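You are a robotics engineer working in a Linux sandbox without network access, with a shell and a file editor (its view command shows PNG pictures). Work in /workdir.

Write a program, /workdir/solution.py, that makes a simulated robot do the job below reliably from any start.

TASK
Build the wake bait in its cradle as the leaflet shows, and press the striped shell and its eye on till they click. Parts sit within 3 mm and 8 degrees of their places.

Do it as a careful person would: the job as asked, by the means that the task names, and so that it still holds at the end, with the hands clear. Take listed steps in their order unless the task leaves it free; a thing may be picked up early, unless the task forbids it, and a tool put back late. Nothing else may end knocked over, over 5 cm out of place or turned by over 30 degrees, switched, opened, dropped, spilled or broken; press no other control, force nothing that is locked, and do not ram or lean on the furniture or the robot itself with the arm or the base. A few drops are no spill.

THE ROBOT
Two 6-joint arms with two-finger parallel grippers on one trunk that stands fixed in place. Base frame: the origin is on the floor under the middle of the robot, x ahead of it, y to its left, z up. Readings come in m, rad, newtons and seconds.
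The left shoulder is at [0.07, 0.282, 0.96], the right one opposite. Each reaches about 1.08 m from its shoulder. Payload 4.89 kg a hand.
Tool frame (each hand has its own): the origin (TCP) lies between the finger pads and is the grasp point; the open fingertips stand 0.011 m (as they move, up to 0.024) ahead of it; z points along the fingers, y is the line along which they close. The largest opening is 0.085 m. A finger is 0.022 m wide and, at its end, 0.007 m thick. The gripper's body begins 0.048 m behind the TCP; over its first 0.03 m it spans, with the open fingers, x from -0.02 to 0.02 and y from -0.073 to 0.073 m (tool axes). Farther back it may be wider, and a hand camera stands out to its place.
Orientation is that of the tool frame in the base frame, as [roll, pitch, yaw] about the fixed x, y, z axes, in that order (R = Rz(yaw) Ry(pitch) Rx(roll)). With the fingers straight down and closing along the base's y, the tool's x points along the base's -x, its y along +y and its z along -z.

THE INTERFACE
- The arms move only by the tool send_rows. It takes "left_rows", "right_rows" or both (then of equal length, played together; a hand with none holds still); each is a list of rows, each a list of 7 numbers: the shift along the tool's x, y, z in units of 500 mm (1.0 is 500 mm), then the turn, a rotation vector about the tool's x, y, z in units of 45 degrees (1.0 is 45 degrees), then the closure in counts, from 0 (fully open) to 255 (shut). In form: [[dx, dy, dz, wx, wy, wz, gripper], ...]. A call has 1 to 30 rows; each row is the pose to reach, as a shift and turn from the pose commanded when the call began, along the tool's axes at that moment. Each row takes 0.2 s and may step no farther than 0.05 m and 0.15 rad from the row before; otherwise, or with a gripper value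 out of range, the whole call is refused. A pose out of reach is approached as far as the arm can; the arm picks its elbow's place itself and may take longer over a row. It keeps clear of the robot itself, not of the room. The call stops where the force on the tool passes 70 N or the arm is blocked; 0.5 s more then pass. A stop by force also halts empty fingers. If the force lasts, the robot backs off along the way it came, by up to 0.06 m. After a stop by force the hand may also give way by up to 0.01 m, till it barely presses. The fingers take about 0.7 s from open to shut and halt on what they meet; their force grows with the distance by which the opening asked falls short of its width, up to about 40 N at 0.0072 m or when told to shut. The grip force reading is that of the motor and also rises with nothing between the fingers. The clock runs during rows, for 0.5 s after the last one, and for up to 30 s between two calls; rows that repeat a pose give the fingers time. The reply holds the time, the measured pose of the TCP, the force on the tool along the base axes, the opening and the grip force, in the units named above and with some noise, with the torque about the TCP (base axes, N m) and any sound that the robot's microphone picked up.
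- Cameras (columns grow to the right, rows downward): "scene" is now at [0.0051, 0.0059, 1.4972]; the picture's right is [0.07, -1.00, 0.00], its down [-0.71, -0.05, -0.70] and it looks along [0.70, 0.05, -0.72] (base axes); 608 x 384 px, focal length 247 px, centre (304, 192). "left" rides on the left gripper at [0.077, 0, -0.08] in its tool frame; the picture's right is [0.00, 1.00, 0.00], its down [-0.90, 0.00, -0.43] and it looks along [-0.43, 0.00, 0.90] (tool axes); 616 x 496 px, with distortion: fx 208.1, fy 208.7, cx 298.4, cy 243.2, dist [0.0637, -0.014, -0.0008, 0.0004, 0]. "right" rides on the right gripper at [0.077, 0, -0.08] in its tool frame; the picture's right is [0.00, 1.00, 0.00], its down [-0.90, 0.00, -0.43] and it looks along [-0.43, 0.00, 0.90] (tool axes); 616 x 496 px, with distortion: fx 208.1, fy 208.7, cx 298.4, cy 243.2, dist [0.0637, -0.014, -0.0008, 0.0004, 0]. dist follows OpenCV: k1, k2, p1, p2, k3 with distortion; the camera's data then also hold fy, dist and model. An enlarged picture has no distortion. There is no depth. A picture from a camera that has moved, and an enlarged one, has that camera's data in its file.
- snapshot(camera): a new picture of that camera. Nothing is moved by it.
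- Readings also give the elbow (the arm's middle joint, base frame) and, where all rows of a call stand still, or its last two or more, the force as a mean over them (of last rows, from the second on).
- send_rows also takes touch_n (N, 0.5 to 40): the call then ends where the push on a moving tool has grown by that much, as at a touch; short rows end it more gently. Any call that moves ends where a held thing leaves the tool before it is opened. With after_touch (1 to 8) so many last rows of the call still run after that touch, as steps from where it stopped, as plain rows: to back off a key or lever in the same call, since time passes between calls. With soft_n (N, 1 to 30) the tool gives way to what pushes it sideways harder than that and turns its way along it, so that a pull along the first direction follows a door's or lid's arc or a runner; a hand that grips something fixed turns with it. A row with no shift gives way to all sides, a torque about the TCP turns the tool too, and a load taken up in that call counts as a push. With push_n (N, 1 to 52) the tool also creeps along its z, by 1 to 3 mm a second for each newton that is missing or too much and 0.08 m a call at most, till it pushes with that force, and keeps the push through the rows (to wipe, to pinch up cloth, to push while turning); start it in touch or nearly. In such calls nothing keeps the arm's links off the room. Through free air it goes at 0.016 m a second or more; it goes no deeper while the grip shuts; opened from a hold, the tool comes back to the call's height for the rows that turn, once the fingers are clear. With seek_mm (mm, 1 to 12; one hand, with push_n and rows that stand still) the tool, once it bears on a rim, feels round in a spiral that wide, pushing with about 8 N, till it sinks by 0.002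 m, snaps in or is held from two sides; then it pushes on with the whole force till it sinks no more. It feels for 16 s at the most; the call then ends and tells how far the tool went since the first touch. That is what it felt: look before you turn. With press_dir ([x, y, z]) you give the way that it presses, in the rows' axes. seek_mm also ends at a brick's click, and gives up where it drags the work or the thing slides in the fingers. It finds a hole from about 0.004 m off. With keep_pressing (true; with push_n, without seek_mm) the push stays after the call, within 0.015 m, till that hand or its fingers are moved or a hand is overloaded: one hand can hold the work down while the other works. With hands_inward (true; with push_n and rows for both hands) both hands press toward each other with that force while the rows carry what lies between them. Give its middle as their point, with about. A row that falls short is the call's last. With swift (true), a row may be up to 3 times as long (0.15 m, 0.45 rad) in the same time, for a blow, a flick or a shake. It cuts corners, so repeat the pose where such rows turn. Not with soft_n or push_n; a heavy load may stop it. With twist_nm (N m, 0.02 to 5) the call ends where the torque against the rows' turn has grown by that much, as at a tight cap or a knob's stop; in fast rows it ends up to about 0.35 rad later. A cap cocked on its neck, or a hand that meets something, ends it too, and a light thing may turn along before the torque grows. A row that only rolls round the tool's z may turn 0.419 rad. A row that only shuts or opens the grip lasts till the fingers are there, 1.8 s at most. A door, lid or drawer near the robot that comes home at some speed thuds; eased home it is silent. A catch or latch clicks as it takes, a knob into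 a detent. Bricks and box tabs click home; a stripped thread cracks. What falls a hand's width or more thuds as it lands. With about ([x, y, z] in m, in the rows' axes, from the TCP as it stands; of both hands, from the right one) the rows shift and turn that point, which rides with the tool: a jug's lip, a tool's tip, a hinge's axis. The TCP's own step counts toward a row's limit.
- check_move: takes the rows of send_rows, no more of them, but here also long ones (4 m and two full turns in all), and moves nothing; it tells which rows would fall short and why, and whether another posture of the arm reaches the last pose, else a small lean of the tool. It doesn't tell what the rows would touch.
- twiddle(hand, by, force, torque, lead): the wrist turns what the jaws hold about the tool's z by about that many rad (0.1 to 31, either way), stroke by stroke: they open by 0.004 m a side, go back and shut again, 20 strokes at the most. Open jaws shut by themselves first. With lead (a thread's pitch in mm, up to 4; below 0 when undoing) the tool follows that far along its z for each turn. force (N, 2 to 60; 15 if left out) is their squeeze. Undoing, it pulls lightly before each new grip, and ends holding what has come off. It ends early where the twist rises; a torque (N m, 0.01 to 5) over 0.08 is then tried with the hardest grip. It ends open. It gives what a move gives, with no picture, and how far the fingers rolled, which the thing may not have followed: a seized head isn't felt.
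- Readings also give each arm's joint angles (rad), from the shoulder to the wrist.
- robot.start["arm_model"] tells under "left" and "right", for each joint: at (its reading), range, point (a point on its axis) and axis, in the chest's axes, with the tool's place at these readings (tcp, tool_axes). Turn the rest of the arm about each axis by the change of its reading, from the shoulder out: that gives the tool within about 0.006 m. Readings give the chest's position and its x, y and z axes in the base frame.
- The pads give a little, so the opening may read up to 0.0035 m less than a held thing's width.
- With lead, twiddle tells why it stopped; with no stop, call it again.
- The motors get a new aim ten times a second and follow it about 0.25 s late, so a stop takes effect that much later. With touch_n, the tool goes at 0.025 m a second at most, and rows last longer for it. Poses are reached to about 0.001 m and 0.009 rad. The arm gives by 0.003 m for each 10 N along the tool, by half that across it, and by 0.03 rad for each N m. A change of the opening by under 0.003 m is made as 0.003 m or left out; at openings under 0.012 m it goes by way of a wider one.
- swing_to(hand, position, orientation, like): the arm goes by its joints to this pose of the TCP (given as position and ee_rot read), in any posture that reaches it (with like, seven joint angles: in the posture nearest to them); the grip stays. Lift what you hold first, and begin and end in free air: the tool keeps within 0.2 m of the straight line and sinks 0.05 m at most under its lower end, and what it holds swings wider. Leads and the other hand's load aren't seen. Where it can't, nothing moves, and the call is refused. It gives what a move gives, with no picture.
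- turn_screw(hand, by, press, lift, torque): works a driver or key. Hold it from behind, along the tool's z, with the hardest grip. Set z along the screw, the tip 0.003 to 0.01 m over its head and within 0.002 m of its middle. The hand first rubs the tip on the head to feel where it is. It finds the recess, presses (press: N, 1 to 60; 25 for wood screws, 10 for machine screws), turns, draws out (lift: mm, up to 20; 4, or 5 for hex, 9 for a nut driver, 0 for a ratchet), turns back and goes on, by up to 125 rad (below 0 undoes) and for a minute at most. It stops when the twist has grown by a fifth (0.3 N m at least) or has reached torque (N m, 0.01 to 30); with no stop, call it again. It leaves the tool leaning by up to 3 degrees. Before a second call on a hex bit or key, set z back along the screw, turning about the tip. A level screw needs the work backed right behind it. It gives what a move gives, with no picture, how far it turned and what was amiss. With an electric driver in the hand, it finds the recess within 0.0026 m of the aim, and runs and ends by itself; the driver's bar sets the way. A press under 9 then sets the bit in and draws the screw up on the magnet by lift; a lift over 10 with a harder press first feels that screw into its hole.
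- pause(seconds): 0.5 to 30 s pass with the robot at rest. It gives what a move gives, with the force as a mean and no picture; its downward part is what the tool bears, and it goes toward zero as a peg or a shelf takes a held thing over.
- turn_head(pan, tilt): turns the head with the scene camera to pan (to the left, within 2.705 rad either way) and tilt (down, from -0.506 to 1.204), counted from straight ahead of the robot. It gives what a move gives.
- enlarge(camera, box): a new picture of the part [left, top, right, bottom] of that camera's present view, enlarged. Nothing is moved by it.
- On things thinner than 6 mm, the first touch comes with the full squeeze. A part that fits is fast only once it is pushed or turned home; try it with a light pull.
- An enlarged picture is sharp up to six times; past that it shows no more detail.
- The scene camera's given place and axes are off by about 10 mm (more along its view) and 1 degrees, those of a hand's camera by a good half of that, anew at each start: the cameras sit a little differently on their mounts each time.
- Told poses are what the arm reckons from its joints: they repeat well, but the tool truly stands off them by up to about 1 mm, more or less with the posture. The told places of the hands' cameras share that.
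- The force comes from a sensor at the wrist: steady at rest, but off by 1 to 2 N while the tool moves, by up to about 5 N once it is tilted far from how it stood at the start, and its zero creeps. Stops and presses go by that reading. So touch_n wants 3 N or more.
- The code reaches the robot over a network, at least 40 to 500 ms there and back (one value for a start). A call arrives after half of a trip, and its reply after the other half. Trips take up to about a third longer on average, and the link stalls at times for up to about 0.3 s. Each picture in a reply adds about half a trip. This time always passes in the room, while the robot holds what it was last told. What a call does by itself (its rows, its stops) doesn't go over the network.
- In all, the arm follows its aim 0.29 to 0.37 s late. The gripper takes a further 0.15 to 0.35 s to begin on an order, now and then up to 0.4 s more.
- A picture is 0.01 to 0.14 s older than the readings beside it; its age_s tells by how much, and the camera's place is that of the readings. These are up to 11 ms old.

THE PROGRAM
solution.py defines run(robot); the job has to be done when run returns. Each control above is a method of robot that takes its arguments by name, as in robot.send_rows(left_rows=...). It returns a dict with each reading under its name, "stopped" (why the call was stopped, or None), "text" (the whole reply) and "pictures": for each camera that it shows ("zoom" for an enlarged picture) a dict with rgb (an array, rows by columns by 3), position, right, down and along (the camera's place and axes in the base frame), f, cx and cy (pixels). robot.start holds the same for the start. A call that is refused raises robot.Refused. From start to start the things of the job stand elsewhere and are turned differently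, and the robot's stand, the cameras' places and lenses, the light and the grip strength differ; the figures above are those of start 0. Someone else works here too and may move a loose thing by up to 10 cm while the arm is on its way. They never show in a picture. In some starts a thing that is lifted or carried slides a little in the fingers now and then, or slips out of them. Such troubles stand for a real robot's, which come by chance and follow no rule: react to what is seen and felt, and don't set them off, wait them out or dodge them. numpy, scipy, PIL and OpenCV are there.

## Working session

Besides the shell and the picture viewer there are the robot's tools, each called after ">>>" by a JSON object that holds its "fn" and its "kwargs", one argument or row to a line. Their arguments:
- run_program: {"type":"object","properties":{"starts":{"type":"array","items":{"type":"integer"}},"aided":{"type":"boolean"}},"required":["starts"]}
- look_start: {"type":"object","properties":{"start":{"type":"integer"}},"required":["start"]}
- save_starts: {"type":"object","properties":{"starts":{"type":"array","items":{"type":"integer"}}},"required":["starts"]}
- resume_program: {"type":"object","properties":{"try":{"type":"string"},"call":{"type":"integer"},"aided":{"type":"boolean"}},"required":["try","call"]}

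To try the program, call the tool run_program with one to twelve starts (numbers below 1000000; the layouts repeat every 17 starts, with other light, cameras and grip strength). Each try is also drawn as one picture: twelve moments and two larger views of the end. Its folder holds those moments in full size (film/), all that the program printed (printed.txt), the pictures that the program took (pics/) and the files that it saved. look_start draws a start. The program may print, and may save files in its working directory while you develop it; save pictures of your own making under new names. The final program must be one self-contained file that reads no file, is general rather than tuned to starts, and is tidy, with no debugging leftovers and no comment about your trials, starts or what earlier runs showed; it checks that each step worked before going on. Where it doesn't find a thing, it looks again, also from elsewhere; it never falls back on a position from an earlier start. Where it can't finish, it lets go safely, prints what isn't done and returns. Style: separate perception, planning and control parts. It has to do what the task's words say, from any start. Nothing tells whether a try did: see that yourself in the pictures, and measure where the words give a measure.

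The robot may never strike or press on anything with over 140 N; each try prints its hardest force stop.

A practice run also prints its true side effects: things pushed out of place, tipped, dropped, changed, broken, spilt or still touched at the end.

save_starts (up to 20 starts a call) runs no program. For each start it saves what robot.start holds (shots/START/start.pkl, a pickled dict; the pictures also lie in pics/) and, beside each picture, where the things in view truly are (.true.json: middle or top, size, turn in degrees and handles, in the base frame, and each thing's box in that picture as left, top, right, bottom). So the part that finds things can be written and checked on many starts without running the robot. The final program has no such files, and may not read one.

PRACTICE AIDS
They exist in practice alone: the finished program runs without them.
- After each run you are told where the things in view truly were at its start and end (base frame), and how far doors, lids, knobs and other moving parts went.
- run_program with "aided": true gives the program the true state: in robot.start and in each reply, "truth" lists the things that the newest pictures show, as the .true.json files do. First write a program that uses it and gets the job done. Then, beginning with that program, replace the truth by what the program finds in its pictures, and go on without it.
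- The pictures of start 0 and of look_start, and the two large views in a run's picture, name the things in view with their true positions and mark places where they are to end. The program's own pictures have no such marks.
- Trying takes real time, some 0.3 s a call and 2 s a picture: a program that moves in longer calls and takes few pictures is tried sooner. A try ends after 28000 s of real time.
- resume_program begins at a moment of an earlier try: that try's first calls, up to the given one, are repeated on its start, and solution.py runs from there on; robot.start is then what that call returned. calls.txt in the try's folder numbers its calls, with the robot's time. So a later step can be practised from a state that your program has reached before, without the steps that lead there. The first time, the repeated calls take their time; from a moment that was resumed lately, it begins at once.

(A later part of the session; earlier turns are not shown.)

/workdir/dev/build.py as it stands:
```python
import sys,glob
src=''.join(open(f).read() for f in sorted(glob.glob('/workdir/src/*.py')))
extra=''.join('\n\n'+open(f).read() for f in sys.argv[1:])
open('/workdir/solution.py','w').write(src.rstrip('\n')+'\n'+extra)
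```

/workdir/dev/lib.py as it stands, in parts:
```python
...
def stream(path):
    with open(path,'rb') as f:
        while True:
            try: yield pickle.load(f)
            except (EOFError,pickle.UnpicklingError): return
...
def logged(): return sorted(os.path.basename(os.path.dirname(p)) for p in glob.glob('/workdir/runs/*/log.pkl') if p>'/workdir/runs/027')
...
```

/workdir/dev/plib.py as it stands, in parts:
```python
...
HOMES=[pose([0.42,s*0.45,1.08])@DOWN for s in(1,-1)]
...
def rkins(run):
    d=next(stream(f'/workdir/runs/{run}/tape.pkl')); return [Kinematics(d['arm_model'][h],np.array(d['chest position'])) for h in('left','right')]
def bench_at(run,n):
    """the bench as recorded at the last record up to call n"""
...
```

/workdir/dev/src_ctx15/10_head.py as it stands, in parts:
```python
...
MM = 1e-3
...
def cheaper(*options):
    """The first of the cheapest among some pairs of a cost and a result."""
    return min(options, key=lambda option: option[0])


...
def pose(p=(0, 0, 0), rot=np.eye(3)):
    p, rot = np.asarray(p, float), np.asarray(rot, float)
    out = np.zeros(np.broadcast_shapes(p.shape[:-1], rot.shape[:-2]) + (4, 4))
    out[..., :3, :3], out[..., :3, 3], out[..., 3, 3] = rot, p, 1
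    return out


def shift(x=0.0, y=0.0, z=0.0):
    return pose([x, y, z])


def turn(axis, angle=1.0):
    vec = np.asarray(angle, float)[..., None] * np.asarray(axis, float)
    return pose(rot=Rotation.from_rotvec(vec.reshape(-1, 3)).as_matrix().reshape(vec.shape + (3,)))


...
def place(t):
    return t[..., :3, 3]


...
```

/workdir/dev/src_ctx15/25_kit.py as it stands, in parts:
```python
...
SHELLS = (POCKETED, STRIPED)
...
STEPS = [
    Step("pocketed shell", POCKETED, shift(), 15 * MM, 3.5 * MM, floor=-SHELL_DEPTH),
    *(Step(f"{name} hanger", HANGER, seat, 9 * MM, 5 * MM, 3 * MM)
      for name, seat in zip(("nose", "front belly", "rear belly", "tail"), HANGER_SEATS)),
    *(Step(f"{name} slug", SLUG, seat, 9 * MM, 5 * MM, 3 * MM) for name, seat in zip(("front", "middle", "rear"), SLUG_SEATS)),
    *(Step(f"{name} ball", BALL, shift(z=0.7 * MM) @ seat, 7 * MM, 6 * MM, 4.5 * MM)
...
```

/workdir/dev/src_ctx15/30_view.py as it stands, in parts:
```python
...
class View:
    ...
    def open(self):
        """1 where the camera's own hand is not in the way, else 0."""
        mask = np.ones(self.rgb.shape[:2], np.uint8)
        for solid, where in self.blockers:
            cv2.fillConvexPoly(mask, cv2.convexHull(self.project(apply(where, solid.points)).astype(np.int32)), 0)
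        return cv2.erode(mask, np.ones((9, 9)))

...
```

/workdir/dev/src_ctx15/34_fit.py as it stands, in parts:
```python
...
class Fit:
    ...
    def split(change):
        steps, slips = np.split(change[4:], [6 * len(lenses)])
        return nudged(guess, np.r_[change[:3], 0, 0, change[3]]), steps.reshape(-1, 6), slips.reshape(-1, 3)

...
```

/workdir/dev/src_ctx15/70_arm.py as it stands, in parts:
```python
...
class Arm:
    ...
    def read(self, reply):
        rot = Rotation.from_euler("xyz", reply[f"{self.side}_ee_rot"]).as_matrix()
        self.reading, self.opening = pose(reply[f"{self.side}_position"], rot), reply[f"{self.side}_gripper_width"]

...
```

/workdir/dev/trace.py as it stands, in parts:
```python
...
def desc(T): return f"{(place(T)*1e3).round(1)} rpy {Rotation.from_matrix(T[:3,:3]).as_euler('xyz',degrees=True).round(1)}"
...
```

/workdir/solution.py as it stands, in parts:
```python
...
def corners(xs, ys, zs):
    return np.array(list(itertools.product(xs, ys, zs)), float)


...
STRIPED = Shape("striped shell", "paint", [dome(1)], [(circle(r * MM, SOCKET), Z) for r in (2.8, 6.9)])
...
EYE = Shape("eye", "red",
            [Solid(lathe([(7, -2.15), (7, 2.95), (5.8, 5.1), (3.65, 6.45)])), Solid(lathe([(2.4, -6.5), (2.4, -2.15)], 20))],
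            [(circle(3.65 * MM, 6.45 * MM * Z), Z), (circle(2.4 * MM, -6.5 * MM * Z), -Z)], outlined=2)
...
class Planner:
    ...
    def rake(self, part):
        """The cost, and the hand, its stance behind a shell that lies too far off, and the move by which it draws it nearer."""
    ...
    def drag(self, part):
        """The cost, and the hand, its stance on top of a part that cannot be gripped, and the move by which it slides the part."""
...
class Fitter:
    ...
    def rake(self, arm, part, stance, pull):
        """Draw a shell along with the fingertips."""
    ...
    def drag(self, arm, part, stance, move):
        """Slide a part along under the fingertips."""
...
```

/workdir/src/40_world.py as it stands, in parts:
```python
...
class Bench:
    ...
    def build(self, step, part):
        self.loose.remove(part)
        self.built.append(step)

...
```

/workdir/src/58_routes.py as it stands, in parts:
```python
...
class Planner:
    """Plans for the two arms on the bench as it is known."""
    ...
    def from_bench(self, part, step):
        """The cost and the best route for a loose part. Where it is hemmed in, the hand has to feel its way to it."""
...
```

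```bash
cd /workdir && python3 dev/build.py && cat > dev/margin.py <<'E'
exec(open('/workdir/dev/plib.py').read())
import copy
runs={}
for r in logged():
    s=int(r.split('start')[1])
    if r[:3] in('031','032','030','033') : runs.setdefault(s%17,r)
rng=np.random.default_rng(int(sys.argv[1]))
for lay,run in sorted(runs.items())[int(sys.argv[1])::2]:
    n=None
    for r in stream(f'/workdir/runs/{run}/log.pkl'):
        if r['what']!='sweep' and len(r['bench']['loose'])>=14 and not r['bench']['built']: n=r['n']; break
    if n is None: print(lay,run,'no full stock',flush=True); continue
    K=rkins(run); table=[]
    for dx,dz in ((0,0),(2,1),(-1.5,-1)):
        b=bench_at(run,n); row=[]
        T=shift(dx*MM,rng.normal()*MM,0); up=shift(z=dz*MM)
        b.board=up@b.board; b.flat=b.flat+np.float32(dz*MM); b.fixed=b.fixed+np.float32(dz*MM); b.cradle=up@T@b.cradle; b.lure=up@T@b.lure
        for p in b.loose: p.pose=up@T@pose(place(p.pose))@turn(Z,rng.normal()*.02*(dx!=0))@pose(rot=p.pose[:3,:3])
        P=Planner(K,HOMES,b)
        for step in STEPS:
            parts=[p for p in b.loose if p.shape is step.shape]
            opts=[]
            for part in parts:
                opts.append((*P.from_bench(part,step),part))
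                if opts[-1][0]<1.5: break
            c,route,part=cheaper(*opts); kind='p'
            if c>7:
                for name in (('rake','drag') if part.shape in SHELLS else ('drag',)):
                    c2=getattr(P,name)(part)[0]
                    if not np.isfinite(c) and np.isfinite(c2): c,kind=c2,name[0].upper()
            row.append('%s%.1f'%(kind,c)); b.build(step,part)
            if step.crown is not None: b.clicked.append(step)
        print(lay,run,dx,dz,' '.join('%6s'%x for x in row),flush=True)
E
export OMP_NUM_THREADS=1 OPENBLAS_NUM_THREADS=1; (python3 dev/margin.py 0 > dev/margin0.txt 2>&1 & python3 dev/margin.py 1 > dev/margin1.txt 2>&1 & wait); cat dev/margin0.txt dev/margin1.txt
```

```text
0 033_start17 0 0   p0.1   p0.4   p0.3   p0.1   p3.0   p0.9   p1.0   p6.8   p0.9   p1.6   p1.7   p0.4   p0.4   p0.5
0 033_start17 2 1   p0.1   p0.4   p0.4   p0.1   p3.2   p0.9   p0.6   p6.8   p0.9   p1.6   p1.7   p0.4   p0.4   p0.5
0 033_start17 -1.5 -1   p0.1   p0.3   p0.2   p0.1   p3.0   p0.9   p1.0   p6.6   p0.9   p1.6   p1.7   p0.4   p0.4   p0.5
3 030_start3 0 0   p0.1   p1.5   p4.1   p4.2  p16.5   p0.8   p0.1   p3.6   p0.9   p1.6   p1.7   p0.3   p0.3   p0.5
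3 030_start3 2 1   p0.1   p1.7   p3.9   p4.2  p17.0   p0.8   p0.1   p3.6   p0.9   p1.6   p1.7   p0.3   p0.3   p0.5
3 030_start3 -1.5 -1   p0.1   p1.5   p4.1   p4.2  p16.5   p0.8   p0.1   p3.6   p0.9   p1.6   p2.2   p0.3   p0.3   p0.5
5 032_start22 0 0   p0.1   p0.7   p0.1   p0.5   p0.2   p0.2   p0.1   p0.1   p0.9   p1.6   p1.7   p0.3   R0.8   p7.2
5 032_start22 2 1   p0.1   p0.6   p0.1   p0.5   p0.2   p0.2   p0.1   p0.1   p0.9   p1.6   p1.7   p0.3   R0.8   p7.2
5 032_start22 -1.5 -1   p0.1   p0.7   p0.1   p0.5   p0.2   p0.3   p0.1   p0.1   p0.9   p1.3   p1.7   p0.3   R0.8   p7.1
7 033_start24 0 0   p0.2   p0.6   p0.1   p0.1   p4.7   p0.1   p0.8   p3.6   p0.9   p1.6   p1.6   p0.4   p0.1   p0.5
7 033_start24 2 1   p0.2   p0.6   p0.1   p0.1   p4.7   p0.1   p0.8   p3.6   p0.9   p1.6   p1.6   p0.4   p0.1   p0.5
7 033_start24 -1.5 -1   p0.2   p0.6   p0.1   p0.1   p4.7   p0.1   p0.7   p3.6   p0.9   p1.6   p2.2   p0.4   p0.1   p0.5
9 033_start26 0 0   p0.1   p0.6   p0.3   p0.6   p0.1   p0.1   p0.1   p6.0   p0.9   p1.6   p2.2   p0.4   p4.3   p1.0
9 033_start26 2 1   p0.1   p0.6   p0.4   p0.6   p0.1   p0.1   p0.1   p6.0   p0.9   p1.6   p2.2   p0.4   p4.6   p1.0
9 033_start26 -1.5 -1   p0.1   p0.6   p0.2   p0.6   p0.1   p0.1   p0.1   p6.0   p0.9   p1.6   p1.6   p0.4   p4.2   p1.0
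11 031_start11 0 0   p0.1   p0.1   p1.3   p0.1  p11.4   p0.1   p0.1   p0.1   p0.9   p1.7   p2.2   p0.4   p0.7   p0.5
11 031_start11 2 1   p0.1   p0.1   p1.3   p0.1  p11.4   p0.1   p0.2   p0.1   p0.9   p1.7   p2.2   p0.4   p0.8   p0.5
11 031_start11 -1.5 -1   p0.1   p0.1   p1.2   p0.1  p11.4   p0.1   p0.1   p0.1   p0.9   p1.7   p1.7   p0.4   p0.7   p0.5
14 031_start14 0 0   p0.1   p0.1   p0.1   p0.1   p0.1   p0.1   p0.9   p3.6   p0.9   p1.6   p1.6   p0.3   p1.4   p0.5
14 031_start14 2 1   p0.1   p0.1   p0.1   p0.1   p0.1   p0.1   p0.8   p3.6   p0.9   p1.6   p1.6   p0.3   p1.4   p0.5
14 031_start14 -1.5 -1   p0.1   p0.1   p0.1   p0.1   p0.1   p0.1   p0.9   p3.6   p0.9   p1.6   p2.2   p0.3   p1.3   p0.5
16 031_start16 0 0   p2.6   p0.9   p0.6   p0.9   p2.0   p0.1   p0.1   p0.1   p0.9   p1.6   p1.6   p0.3   R1.2   p1.0
16 031_start16 2 1   p4.5   p0.9   p0.6   p0.9   p2.2   p0.2   p0.1   p0.1   p0.9   p1.6   p1.6   p0.3   R1.2   p1.0
16 031_start16 -1.5 -1   p2.5   p1.0   p0.6   p1.0   p2.0   p0.1   p0.1   p0.1   p0.9   p1.6   p2.2   p0.3   R1.2   p1.0
2 033_start19 0 0   p0.1   p1.2   p0.1   p0.4   p0.1   p0.1   p0.1   p0.1   p0.9   p1.6   p2.2   p0.3   p2.3   p0.8
2 033_start19 2 1   p0.1   p1.3   p0.1   p0.5   p0.1   p0.1   p0.1   p0.1   p0.9   p1.6   p2.2   p0.3   p2.4   p0.7
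2 033_start19 -1.5 -1   p0.1   p1.2   p0.1   p0.4   p0.1   p0.1   p0.1   p0.1   p0.9   p1.6   p1.7   p0.3   p2.2   p0.7
4 033_start21 0 0   p0.3   p0.6   p0.1   p0.9   p2.7   p0.1   p0.2   p0.1   p0.9   p1.6   p2.2   p0.3   R2.3   p1.0
4 033_start21 2 1   p0.3   p0.6   p0.1   p1.3   p2.8   p0.2   p0.2   p0.1   p0.9   p1.6   p2.2   p0.3   R2.3   p1.0
4 033_start21 -1.5 -1   p0.3   p0.6   p0.1   p0.7   p2.7   p0.1   p0.1   p0.1   p0.9   p1.6   p1.7   p0.3   R2.2   p1.0
6 031_start23 0 0   p0.4   p0.3   p0.4   p0.1   p3.8   p0.1   p0.7   p0.2   p0.9   p1.7   p2.2   p0.3   p2.4   p0.5
6 031_start23 2 1   p0.5   p0.4   p0.4   p0.1   p3.8   p0.1   p0.7   p0.2   p0.9   p1.7   p2.2   p0.3   p2.4   p0.5
6 031_start23 -1.5 -1   p0.4   p0.3   p0.3   p0.1   p3.8   p0.1   p0.6   p0.1   p0.9   p1.7   p1.7   p0.3   p2.1   p0.5
8 033_start25 0 0   p0.2   p0.8   p0.1   p2.3   p2.1   p0.7   p5.6   p5.8   p0.9   p1.6   p1.7   p0.4   R0.9   p0.6
8 033_start25 2 1   p0.2   p0.9   p0.1   p2.3   p2.3   p0.8   p5.8   p5.8   p0.9   p1.6   p1.7   p0.4   R0.9   p0.5
8 033_start25 -1.5 -1   p0.2   p0.8   p0.1   p2.3   p2.1   p0.7   p5.6   p5.8   p0.9   p1.6   p1.7   p0.4   R0.8   p0.5
10 033_start27 0 0   p0.1   p1.0   p0.1   p0.1   p0.1   p0.1   p0.1   p0.1   p0.9   p1.6   p2.2   p0.4   p0.8   p4.7
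10 033_start27 2 1   p0.1   p1.1   p0.1   p0.1   p0.1   p0.1   p0.1   p0.1   p0.9   p1.6   p2.2   p0.4   p0.9   p4.5
10 033_start27 -1.5 -1   p0.1   p0.8   p0.1   p0.1   p0.1   p0.1   p0.1   p0.1   p0.9   p1.6   p1.6   p0.4   p0.7   p4.7
13 031_start13 0 0   p0.2   p0.4   p0.1   p0.1   p1.5   p0.1   p0.1   p0.1   p0.9   p1.6   p2.2   p0.3   p3.8   p6.9
13 031_start13 2 1   p0.2   p0.4   p0.1   p0.1   p1.7   p0.1   p0.1   p0.1   p0.9   p1.6   p2.2   p0.3   p4.3   p6.9
13 031_start13 -1.5 -1   p0.2   p0.4   p0.1   p1.3   p0.1   p0.1   p0.1   p0.1   p0.9   p1.6   p1.6   p0.3   p3.0   p6.9
15 031_start15 no full stock
```

```bash
cd /workdir && cat > dev/margin2.py <<'E'
src=open('/workdir/dev/margin.py').read()
exec(src.split("runs={}")[0])
def stock(run):
    for r in stream(f'/workdir/runs/{run}/log.pkl'):
        if r['what']!='sweep' and len(r['bench']['loose'])>=14 and not r['bench']['built']: return r['n']
if sys.argv[1]=='0':
    runs={}
    for r in logged()[::-1]:
        s=int(r.split('start')[1])%17
        if s in(1,12,15) and s not in runs and stock(r): runs[s]=r
    rng=np.random.default_rng(0)
    exec("for lay,run in sorted(runs.items()):"+src.split("::2]:")[1])
else:
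    for run in ('033_start21','032_start22','033_start25'):
        for dx in (0,5,10,20):
            b=bench_at(run,stock(run)); part=[p for p in b.loose if p.shape is STRIPED][0]
            b.loose=[p for p in b.loose if p.shape in(STRIPED,EYE)]; b.built=list(STEPS[:12]); part.pose=shift(dx*MM)@part.pose
            P=Planner(rkins(run),HOMES,b); c,h=P.rake(part)
            print(run,dx,desc(part.pose),'rake %.1f'%c,h and (desc(h[1].tool),h[2]*1e3),'drag %.1f'%P.drag(part)[0],flush=True)
E
export OMP_NUM_THREADS=1 OPENBLAS_NUM_THREADS=1; (python3 dev/margin2.py 0 > dev/margin0.txt 2>&1 & python3 dev/margin2.py 1 > dev/margin1.txt 2>&1 & wait); cat dev/margin0.txt dev/margin1.txt; diff solution.py dev/solution_042.py; awk 'length>134' solution.py | wc -l
```

```text
1 040_start120 0 0   p0.1   p0.3   p0.1   p0.1   p0.1   p0.4   p0.8   p0.1   p0.9   p1.6   p2.2   p0.3   p0.2   p0.5
1 040_start120 2 1   p0.1   p0.3   p0.1   p0.1   p0.1   p0.3   p0.8   p0.1   p0.9   p1.6   p2.2   p0.3   p0.2   p0.5
1 040_start120 -1.5 -1   p0.1   p0.4   p0.1   p0.1   p0.1   p0.3   p0.8   p0.1   p0.9   p1.6   p1.6   p0.3   p0.2   p0.5
12 034_start29 0 0   p0.1   p1.2   p1.2   p0.1   p0.1   p0.7   p0.1   p0.8   p0.9   p1.6   p2.2   p0.3   p0.4   p1.0
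12 034_start29 2 1   p0.1   p1.2   p1.3   p0.1   p0.1   p0.7   p0.1   p0.8   p0.9   p1.6   p2.2   p0.3   p0.4   p1.0
12 034_start29 -1.5 -1   p0.1   p1.2   p1.1   p0.1   p0.1   p0.7   p0.1   p0.8   p0.9   p1.6   p1.7   p0.3   p0.4   p0.9
15 032_start32 0 0   p0.2   p1.4   p0.2   p3.6   p4.0   p0.1   p0.2   p0.1   p0.9   p1.6   p1.7   p0.4   p0.3   p0.6
15 032_start32 2 1   p0.3   p0.3   p1.5   p3.6   p4.0   p0.1   p0.1   p0.1   p0.9   p1.6   p1.7   p0.4   p0.3   p0.6
15 032_start32 -1.5 -1   p0.2   p1.4   p0.2   p3.6   p4.0   p0.1   p0.2   p0.1   p0.9   p1.6   p2.2   p0.4   p0.3   p0.6
033_start21 0 [958.3 -94.6 748.2] rpy [ -0.2   0.1 106. ] rake 2.3 ('[991.6 -85.1 775.3] rpy [-180.   20. -164.]', array([-22.21,  -6.36,   0.  ])) drag 1.8
033_start21 5 [963.3 -94.6 748.2] rpy [ -0.2   0.1 106. ] rake 2.1 ('[1006.4  -93.9  775.5] rpy [180. -25.   1.]', array([-53.76,  -0.92,   0.  ])) drag 1.9
033_start21 10 [968.3 -94.6 748.2] rpy [ -0.2   0.1 106. ] rake 2.2 ('[1011.4  -93.9  775.5] rpy [180. -25.   1.]', array([-53.76,  -0.92,   0.  ])) drag 1.9
033_start21 20 [978.3 -94.6 748.2] rpy [ -0.2   0.1 106. ] rake 2.3 ('[1021.3  -93.9  775.5] rpy [180. -30.   1.]', array([-54.49,  -0.94,   0.  ])) drag 2.0
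032_start22 0 [940.6 -35.3 748.8] rpy [ -0.3  -0.1 -92.1] rake 0.8 ('[977.1 -36.6 775.5] rpy [180.  -25.   -2.1]', array([-55.44,   2.06,   0.  ])) drag 1.8
032_start22 5 [945.6 -35.3 748.8] rpy [ -0.3  -0.1 -92.1] rake 0.7 ('[980.1 -36.5 775.5] rpy [180.  -25.   -2.1]', array([-54.46,   2.02,   0.  ])) drag 1.8
032_start22 10 [950.6 -35.3 748.8] rpy [ -0.3  -0.1 -92.1] rake 0.8 ('[985.  -36.5 775.5] rpy [180.  -30.   -2.1]', array([-54.65,   2.03,   0.  ])) drag 1.8
032_start22 20 [960.6 -35.3 748.8] rpy [ -0.3  -0.1 -92.1] rake 0.8 ('[993.  -36.5 775.5] rpy [180.  -30.   -2.1]', array([-53.71,   1.99,   0.  ])) drag 2.1
033_start25 0 [940.   15.1 749.2] rpy [ -0.1  -0.  -92. ] rake 0.9 ('[974.5  13.9 775.7] rpy [180. -25.  -2.]', array([-54.41,   1.88,   0.  ])) drag 1.9
033_start25 5 [945.   15.1 749.2] rpy [ -0.1  -0.  -92. ] rake 0.8 ('[979.5  13.9 775.7] rpy [180. -30.  -2.]', array([-54.51,   1.88,   0.  ])) drag 2.1
033_start25 10 [950.   15.1 749.2] rpy [ -0.1  -0.  -92. ] rake 0.7 ('[984.5  13.9 775.7] rpy [180. -30.  -2.]', array([-54.51,   1.88,   0.  ])) drag 1.9
033_start25 20 [960.   15.1 749.2] rpy [ -0.1  -0.  -92. ] rake 0.8 ('[992.4  14.  775.5] rpy [180. -35.  -2.]', array([-53.87,   1.86,   0.  ])) drag 2.5
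1856c1856
<         width, (backs, _, heights) = 0.05, corners(np.arange(3, 30, 2), (0,), (3, 7)).T * MM
---
>         width, height = 0.07, 3 * MM
1868,1872c1868,1871
<             tools = pose(np.c_[spots[:, :2], floor - tips[..., 2].min(1)]) @ tools
<             tools = pairs(pose(np.outer(heights, Z) - np.outer(backs, ahead)), tools)
<             camera_low = (-tools[:, 2, 0]).clip(0)
<             costs = (cost + 1 - nearing + tightness(kin.room(shift(z=0.03) @ tools), 2 * MM, 15 * MM) + 2 * camera_low ** 2
<                      + angle_between(tools[:, :3, 2], -Z) + 50 * np.repeat(heights, len(leans)) + aversion(tools, self.shunned))
---
>             tools = pose(np.c_[spots[:, :2], floor + height - tips[..., 2].min(1)]) @ tools
>             tools = pairs(pose(np.outer(np.arange(4, 30, 3) * -MM, ahead)), tools)
>             costs = (cost + 1 - nearing + tightness(kin.room(shift(z=0.03) @ tools), 2 * MM, 15 * MM)
>                      + angle_between(tools[:, :3, 2], -Z) + aversion(tools, self.shunned))
1903c1902
<         width, count = (35 * MM, 4) if part.shape in SHELLS else (0.0, 12)
---
>         width, count = (35 * MM, 2) if part.shape in SHELLS else (0.0, 12)
0
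```

```bash
cd /workdir && python3 - <<'E'
p='src/58_routes.py'
s=open(p).read()
old="""        width, (backs, _, heights) = 0.05, corners(np.arange(3, 30, 2), (0,), (3, 7)).T * MM
"""
new="""        width = 0.05
        backs, _, heights = corners(np.arange(3, 30, 2), (0,), (3, 7)).T * MM   # of the fingertips: behind the shell, over the floor
"""
assert s.count(old)==1
open(p,'w').write(s.replace(old,new))
E
python3 dev/build.py && awk 'length>134' solution.py | wc -l && python3 -c "import solution" && cp solution.py dev/solution_046.py && md5sum solution.py && grep -n "def rake(self, part)" -A32 solution.py
```

```text
0
2739b59b9752321569b9647211ebf3b6  solution.py
1853:    def rake(self, part):
1854-        """The cost, and the hand, its stance behind a shell that lies too far off, and the move by which it draws it nearer."""
1855-        floor, bulk, best = self.bench.floor_under(part), apply(part.pose, part.shape.bulk), (np.inf, None)
1856-        width = 0.05
1857-        backs, _, heights = corners(np.arange(3, 30, 2), (0,), (3, 7)).T * MM   # of the fingertips: behind the shell, over the floor
1858-        with_part, without_part = self.terrain(floor), self.terrain(floor, part)
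1859-        leans = pairs(turn(Y, np.radians(np.arange(0, 56, 5))), spins(2) @ DOWN)
1860-        for (hand, kin), (move, cost) in itertools.product(enumerate(self.kins), list(zip(*self.pulls(part, floor)))):
1861-            ahead = unit(move)
1862-            nearing = ahead @ unit((kin.base - place(part.pose)) * [1, 1, 0])
1863-            if nearing < 0.6 or cost >= best[0]:
1864-                continue
1865-            tools = turn(Z, np.arctan2(move[1], move[0])) @ leans
1866-            tips = apply(tools, fingertips(width, width))
1867-            rear = place(part.pose) + ahead * ((bulk - place(part.pose)) @ ahead).min()
1868-            spots = rear - np.outer((tips @ ahead).max(1), ahead)
1869-            tools = pose(np.c_[spots[:, :2], floor - tips[..., 2].min(1)]) @ tools
1870-            tools = pairs(pose(np.outer(heights, Z) - np.outer(backs, ahead)), tools)
1871-            camera_low = (-tools[:, 2, 0]).clip(0)
1872-            costs = (cost + 1 - nearing + tightness(kin.room(shift(z=0.03) @ tools), 2 * MM, 15 * MM) + 2 * camera_low ** 2
1873-                     + angle_between(tools[:, :3, 2], -Z) + 50 * np.repeat(heights, len(leans)) + aversion(tools, self.shunned))
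1874-            for batch in cheapest(np.where(costs < best[0], costs, np.inf)):
1875-                gaps = with_part.clearance(kin, tools[batch], width)
1876-                for i, gap in zip(batch[gaps > 3 * MM], gaps[gaps > 3 * MM]):
1877-                    way = move + ahead * gap
1878-                    stroke = pose(np.linspace(0, way, 6)) @ tools[i]
1879-                    if costs[i] < best[0] and without_part.clearance(kin, stroke, width).min() > 2 * MM:
1880-                        best = costs[i], (hand, Stance(tools[i], part.pose, width, width), way)
1881-        return best
1882-
1883-    def slides(self, part, terrain):
1884-        """Level moves after which a part could be gripped, and their costs. A plug would roll away across its axis."""
1885-        bench, bulk, grips = self.bench, apply(part.pose, part.shape.bulk[::3]), grips_of(part.shape)
```

>>> {"fn": "run_program", "kwargs": {
  "starts": [339,356,327,328,331,326],
  "aided": false
}}

```text
start 339: the program ran to its end; ended at 978 s after 506 calls; force stops 0; side effects: none; picture: runs/046_start339/film.png
truly, at the start (base frame, m): lure cradle middle [0.836, 0.025, 0.764], turned -90.0 degrees; pocketed lure shell middle [0.991, 0.155, 0.758], turned -88.0 degrees; ballast slug middle [0.753, 0.237, 0.758], turned -172.0 degrees; rattle ball middle [0.771, 0.205, 0.767], turned -90.0 degrees; ballast slug middle [0.756, 0.08, 0.758], turned 141.0 degrees; rattle ball middle [0.821, 0.205, 0.767], turned -90.0 degrees; ballast slug middle [0.753, -0.001, 0.758], turned -65.0 degrees; rattle ball middle [0.871, 0.205, 0.767], turned -90.0 degrees; hook hanger middle [0.945, -0.221, 0.758], turned -27.0 degrees; hook hanger middle [0.934, -0.099, 0.758],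 turned -125.0 degrees; hook hanger middle [0.8, -0.122, 0.758], turned 36.0 degrees; hook hanger middle [0.894, -0.222, 0.762], turned 39.0 degrees; diving lip middle [0.83, -0.22, 0.768], turned -90.0 degrees; striped lure shell middle [1.033, -0.142, 0.758], turned 83.0 degrees; lure eye middle [0.855, -0.183, 0.756], turned -50.0 degrees; teal t-shirt middle [0.876, 0.464, 0.779], its own corners (two of the hem, then the upper outer ends) [[0.871, 0.383, 0.746], [0.853, 0.459, 0.745], [0.974, 0.48, 0.745], [0.803, 0.403, 0.747]], the middle of its top edge [0.929, 0.555, 0.746], 17% lying open
truly, at the end (base frame, m): lure cradle middle [0.836, 0.025, 0.764], turned -90.0 degrees; pocketed lure shell middle [0.835, 0.025, 0.774], turned -90.0 degrees; ballast slug middle [0.826, 0.047, 0.782], turned 44.0 degrees; rattle ball middle [0.845, 0.011, 0.783], turned -50.0 degrees; ballast slug middle [0.826, -0.001, 0.782], turned -128.0 degrees; rattle ball middle [0.844, 0.059, 0.783], turned 134.0 degrees; ballast slug middle [0.826, 0.023, 0.782], turned -3.0 degrees; rattle ball middle [0.845, 0.035, 0.783], turned -112.0 degrees; hook hanger middle [0.833, 0.115, 0.782], turned 91.0 degrees; hook hanger middle [0.814, 0.071, 0.782], turned -179.0 degrees; hook hanger middle [0.836, -0.065, 0.782], turned -88.0 degrees; hook hanger middle [0.819, -0.027, 0.782], turned 178.0 degrees; diving lip middle [0.802, 0.088, 0.782], turned -90.0 degrees; striped lure shell middle [0.835, 0.025, 0.791], turned -90.0 degrees; lure eye middle [0.841, 0.089, 0.801], turned -162.0 degrees
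The wake bait is built; the striped shell and the eye have clicked.

start 356: the program ran to its end; ended at 1133 s after 501 calls; force stops 0; side effects: none; picture: runs/046_start356/film.png
truly, at the start (base frame, m): lure cradle middle [0.836, 0.025, 0.764], turned -90.0 degrees; pocketed lure shell middle [0.991, 0.155, 0.758], turned -88.0 degrees; ballast slug middle [0.753, 0.237, 0.758], turned -172.0 degrees; rattle ball middle [0.771, 0.205, 0.767], turned -90.0 degrees; ballast slug middle [0.756, 0.08, 0.758], turned 141.0 degrees; rattle ball middle [0.821, 0.205, 0.767], turned -90.0 degrees; ballast slug middle [0.753, -0.001, 0.758], turned -65.0 degrees; rattle ball middle [0.871, 0.205, 0.767], turned -90.0 degrees; hook hanger middle [0.945, -0.221, 0.758], turned -27.0 degrees; hook hanger middle [0.934, -0.099, 0.758], turned -125.0 degrees; hook hanger middle [0.8, -0.122, 0.758], turned 36.0 degrees; hook hanger middle [0.894, -0.222, 0.762], turned 39.0 degrees; diving lip middle [0.83, -0.22, 0.768], turned -90.0 degrees; striped lure shell middle [1.033, -0.142, 0.758], turned 83.0 degrees; lure eye middle [0.855, -0.183, 0.756], turned -50.0 degrees; folded teal t-shirt middle [0.882, -0.402, 0.792], turned -90.0 degrees
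truly, at the end (base frame, m): lure cradle middle [0.836, 0.025, 0.764], turned -90.0 degrees; pocketed lure shell middle [0.836, 0.024, 0.774], turned -89.0 degrees; ballast slug middle [0.827, 0.046, 0.782], turned 23.0 degrees; rattle ball middle [0.846, 0.011, 0.783], turned 111.0 degrees; ballast slug middle [0.827, -0.002, 0.782], turned -122.0 degrees; rattle ball middle [0.845, 0.035, 0.783], turned 45.0 degrees; ballast slug middle [0.827, 0.022, 0.782], turned 24.0 degrees; rattle ball middle [0.845, 0.059, 0.783], turned -131.0 degrees; hook hanger middle [0.833, 0.114, 0.782], turned 92.0 degrees; hook hanger middle [0.837, -0.066, 0.782], turned -90.0 degrees; hook hanger middle [0.821, -0.028, 0.782], turned 180.0 degrees; diving lip middle [0.803, 0.087, 0.782], turned -89.0 degrees; striped lure shell middle [0.835, 0.024, 0.791], turned -89.0 degrees; lure eye middle [0.841, 0.088, 0.801], turned 23.0 degrees
The wake bait is built; the striped shell and the eye have clicked.

start 327: the program ran to its end; ended at 1464 s after 711 calls; force stops 0; side effects: none; picture: runs/046_start327/film.png
truly, at the start (base frame, m): lure cradle middle [0.786, 0.075, 0.764], turned -90.0 degrees; pocketed lure shell middle [0.941, 0.205, 0.758], turned -88.0 degrees; ballast slug middle [0.755, 0.347, 0.758], turned -132.0 degrees; rattle ball middle [0.721, 0.255, 0.767], turned -90.0 degrees; ballast slug middle [0.692, 0.095, 0.758], turned 157.0 degrees; rattle ball middle [0.771, 0.255, 0.767], turned -90.0 degrees; ballast slug middle [0.692, 0.295, 0.758], turned -14.0 degrees; rattle ball middle [0.821, 0.255, 0.767], turned -90.0 degrees; hook hanger middle [0.726, -0.129, 0.758], turned 2.0 degrees; hook hanger middle [0.83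, -0.079, 0.762], turned -49.0 degrees; hook hanger middle [0.874, 0.068, 0.758], turned 104.0 degrees; hook hanger middle [0.715, -0.17, 0.761], turned 138.0 degrees; diving lip middle [0.78, -0.17, 0.768], turned -90.0 degrees; striped lure shell middle [0.958, -0.095, 0.758], turned 106.0 degrees; lure eye middle [0.873, -0.139, 0.756], turned -104.0 degrees; folded teal t-shirt middle [0.832, -0.352, 0.792], turned -90.0 degrees
truly, at the end (base frame, m): lure cradle middle [0.786, 0.075, 0.764], turned -90.0 degrees; pocketed lure shell middle [0.786, 0.076, 0.774], turned -89.0 degrees; ballast slug middle [0.777, 0.098, 0.782], turned 78.0 degrees; rattle ball middle [0.796, 0.063, 0.783], turned 150.0 degrees; rattle ball middle [0.795, 0.111, 0.783], turned 85.0 degrees; ballast slug middle [0.778, 0.074, 0.782], turned 54.0 degrees; rattle ball middle [0.796, 0.087, 0.783], turned -145.0 degrees; hook hanger middle [0.771, 0.023, 0.782], turned -178.0 degrees; hook hanger middle [0.788, -0.014, 0.782], turned -90.0 degrees; hook hanger middle [0.784, 0.166, 0.782], turned 89.0 degrees; hook hanger middle [0.765, 0.121, 0.782], turned -178.0 degrees; diving lip middle [0.754, 0.139, 0.782], turned -88.0 degrees; striped lure shell middle [0.786, 0.076, 0.791], turned -89.0 degrees; lure eye middle [0.792, 0.14, 0.801], turned 133.0 degrees
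Setback: there is no slug to be seen.
The wake bait is built; the striped shell and the eye have clicked.

start 328: the program ran to its end; ended at 1121 s after 498 calls; force stops 0; side effects: none; picture: runs/046_start328/film.png
truly, at the start (base frame, m): lure cradle middle [0.786, 0.075, 0.764], turned -90.0 degrees; pocketed lure shell middle [0.922, 0.238, 0.758], turned -101.0 degrees; ballast slug middle [0.833, 0.287, 0.758], turned -16.0 degrees; rattle ball middle [0.721, 0.255, 0.767], turned -90.0 degrees; ballast slug middle [0.703, 0.15, 0.758], turned -176.0 degrees; rattle ball middle [0.771, 0.255, 0.767], turned -90.0 degrees; ballast slug middle [0.684, 0.216, 0.758], turned -171.0 degrees; rattle ball middle [0.821, 0.255, 0.767], turned -90.0 degrees; hook hanger middle [0.761, -0.196, 0.758], turned 157.0 degrees; hook hanger middle [0.858, -0.087, 0.758], turned -25.0 degrees; hook hanger middle [0.821, -0.102, 0.766], turned -90.0 degrees; hook hanger middle [0.684, -0.178, 0.758], turned -166.0 degrees; diving lip middle [0.78, -0.17, 0.768], turned -90.0 degrees; striped lure shell middle [0.941, -0.035, 0.758], turned -92.0 degrees; lure eye middle [0.726, -0.128, 0.756], turned 3.0 degrees; folded teal t-shirt middle [0.832, -0.352, 0.792], turned -90.0 degrees
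truly, at the end (base frame, m): lure cradle middle [0.786, 0.075, 0.764], turned -90.0 degrees; pocketed lure shell middle [0.787, 0.074, 0.774], turned -89.0 degrees; ballast slug middle [0.778, 0.072, 0.782], turned 163.0 degrees; rattle ball middle [0.796, 0.109, 0.783], turned 45.0 degrees; ballast slug middle [0.778, 0.096, 0.782], turned -98.0 degrees; rattle ball middle [0.797, 0.061, 0.783], turned 92.0 degrees; ballast slug middle [0.778, 0.048, 0.782], turned 94.0 degrees; rattle ball middle [0.796, 0.085, 0.783], turned 153.0 degrees; hook hanger middle [0.787, -0.015, 0.782], turned -89.0 degrees; hook hanger middle [0.786, 0.164, 0.782], turned 90.0 degrees; hook hanger middle [0.771, 0.022, 0.782], turned -179.0 degrees; hook hanger middle [0.766, 0.12, 0.782], turned -179.0 degrees; diving lip middle [0.756, 0.137, 0.782], turned -91.0 degrees; striped lure shell middle [0.786, 0.074, 0.791], turned -89.0 degrees; lure eye middle [0.792, 0.138, 0.801], turned -97.0 degrees
The wake bait is built; the striped shell and the eye have clicked.

start 331: the program ran to its end; ended at 1228 s after 569 calls; force stops 0; side effects: none; picture: runs/046_start331/film.png
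truly, at the start (base frame, m): lure cradle middle [0.786, 0.125, 0.764], turned -90.0 degrees; pocketed lure shell middle [0.941, 0.255, 0.758], turned -88.0 degrees; ballast slug middle [0.8, 0.422, 0.745], turned -178.0 degrees; rattle ball middle [0.721, 0.305, 0.767], turned -90.0 degrees; ballast slug middle [1.012, 0.324, 0.758], turned 45.0 degrees; rattle ball middle [0.771, 0.305, 0.767], turned -90.0 degrees; ballast slug middle [0.838, 0.425, 0.745], turned 176.0 degrees; rattle ball middle [0.821, 0.305, 0.767], turned -90.0 degrees; hook hanger middle [0.909, -0.141, 0.758], turned -22.0 degrees; hook hanger middle [0.789, -0.034, 0.761], turned 155.0 degrees; hook hanger middle [0.994, -0.026, 0.758], turned 100.0 degrees; hook hanger middle [0.684, -0.068, 0.758], turned 47.0 degrees; diving lip middle [0.78, -0.12, 0.768], turned -90.0 degrees; striped lure shell middle [0.941, 0.015, 0.758], turned -92.0 degrees; lure eye middle [0.785, -0.094, 0.756], turned -143.0 degrees; teal t-shirt middle [0.826, 0.564, 0.779], its own corners (two of the hem, then the upper outer ends) [[0.821, 0.483, 0.746], [0.803, 0.559, 0.745], [0.924, 0.58, 0.745], [0.753, 0.503, 0.747]], the middle of its top edge [0.879, 0.655, 0.746], 17% lying open
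truly, at the end (base frame, m): lure cradle middle [0.786, 0.125, 0.764], turned -90.0 degrees; pocketed lure shell middle [0.786, 0.124, 0.774], turned -89.0 degrees; ballast slug middle [0.778, 0.098, 0.782], turned 79.0 degrees; rattle ball middle [0.795, 0.159, 0.783], turned 67.0 degrees; ballast slug middle [0.777, 0.146, 0.782], turned -49.0 degrees; rattle ball middle [0.796, 0.135, 0.783], turned -135.0 degrees; ballast slug middle [0.777, 0.122, 0.782], turned -40.0 degrees; rattle ball middle [0.796, 0.111, 0.783], turned -10.0 degrees; hook hanger middle [0.784, 0.214, 0.782], turned 91.0 degrees; hook hanger middle [0.771, 0.072, 0.782], turned -179.0 degrees; hook hanger middle [0.788, 0.034, 0.782], turned -88.0 degrees; hook hanger middle [0.765, 0.169, 0.782], turned -178.0 degrees; diving lip middle [0.754, 0.187, 0.782], turned -89.0 degrees; striped lure shell middle [0.786, 0.124, 0.791], turned -89.0 degrees; lure eye middle [0.791, 0.188, 0.801], turned 103.0 degrees
Setback: there is no free way for the left hand.
The wake bait is built; the striped shell and the eye have clicked.

start 326: the program ran to its end; ended at 1145 s after 549 calls; force stops 0; side effects: none; picture: runs/046_start326/film.png
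truly, at the start (base frame, m): lure cradle middle [0.717, 0.052, 0.764], turned 90.0 degrees; pocketed lure shell middle [0.885, 0.127, 0.758], turned 94.0 degrees; ballast slug middle [0.775, 0.314, 0.749], turned 60.0 degrees; rattle ball middle [0.671, 0.205, 0.767], turned -90.0 degrees; ballast slug middle [0.612, 0.227, 0.746], turned -93.0 degrees; rattle ball middle [0.721, 0.205, 0.767], turned -90.0 degrees; ballast slug middle [0.631, 0.272, 0.758], turned -75.0 degrees; rattle ball middle [0.771, 0.205, 0.767], turned -90.0 degrees; hook hanger middle [0.597, 0.049, 0.745], turned 148.0 degrees; hook hanger middle [0.948, 0.021, 0.758], turned 106.0 degrees; hook hanger middle [0.801, -0.125, 0.754], turned 90.0 degrees; hook hanger middle [0.836, -0.266, 0.745], turned 14.0 degrees; diving lip middle [0.73, -0.22, 0.768], turned -90.0 degrees; striped lure shell middle [0.867, -0.122, 0.758], turned -94.0 degrees; lure eye middle [0.727, -0.247, 0.756], turned 22.0 degrees; folded teal t-shirt middle [0.782, -0.402, 0.792], turned -90.0 degrees
truly, at the end (base frame, m): lure cradle middle [0.717, 0.052, 0.764], turned 91.0 degrees; pocketed lure shell middle [0.717, 0.053, 0.774], turned 92.0 degrees; ballast slug middle [0.727, 0.031, 0.782], turned -94.0 degrees; rattle ball middle [0.707, 0.066, 0.783], turned 21.0 degrees; ballast slug middle [0.726, 0.079, 0.782], turned -107.0 degrees; rattle ball middle [0.708, 0.042, 0.783], turned -48.0 degrees; ballast slug middle [0.726, 0.055, 0.782], turned 154.0 degrees; rattle ball middle [0.709, 0.018, 0.783], turned 6.0 degrees; hook hanger middle [0.732, 0.105, 0.782], turned 1.0 degrees; hook hanger middle [0.72, -0.037, 0.782], turned -88.0 degrees; hook hanger middle [0.74, 0.008, 0.782],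 turned 4.0 degrees; hook hanger middle [0.715, 0.142, 0.782], turned 93.0 degrees; diving lip middle [0.751, -0.01, 0.782], turned 91.0 degrees; striped lure shell middle [0.718, 0.053, 0.791], turned 92.0 degrees; lure eye middle [0.713, -0.012, 0.801], turned -76.0 degrees
The wake bait is built; the striped shell and the eye have clicked.
```

```bash
cd /workdir && md5sum solution.py dev/solution_046.py && python3 dev/endview.py dev/end.png 046_start356,0.836,0.024,-89 046_start327,0.786,0.076,-89
```

```text
2739b59b9752321569b9647211ebf3b6  solution.py
2739b59b9752321569b9647211ebf3b6  dev/solution_046.py
```

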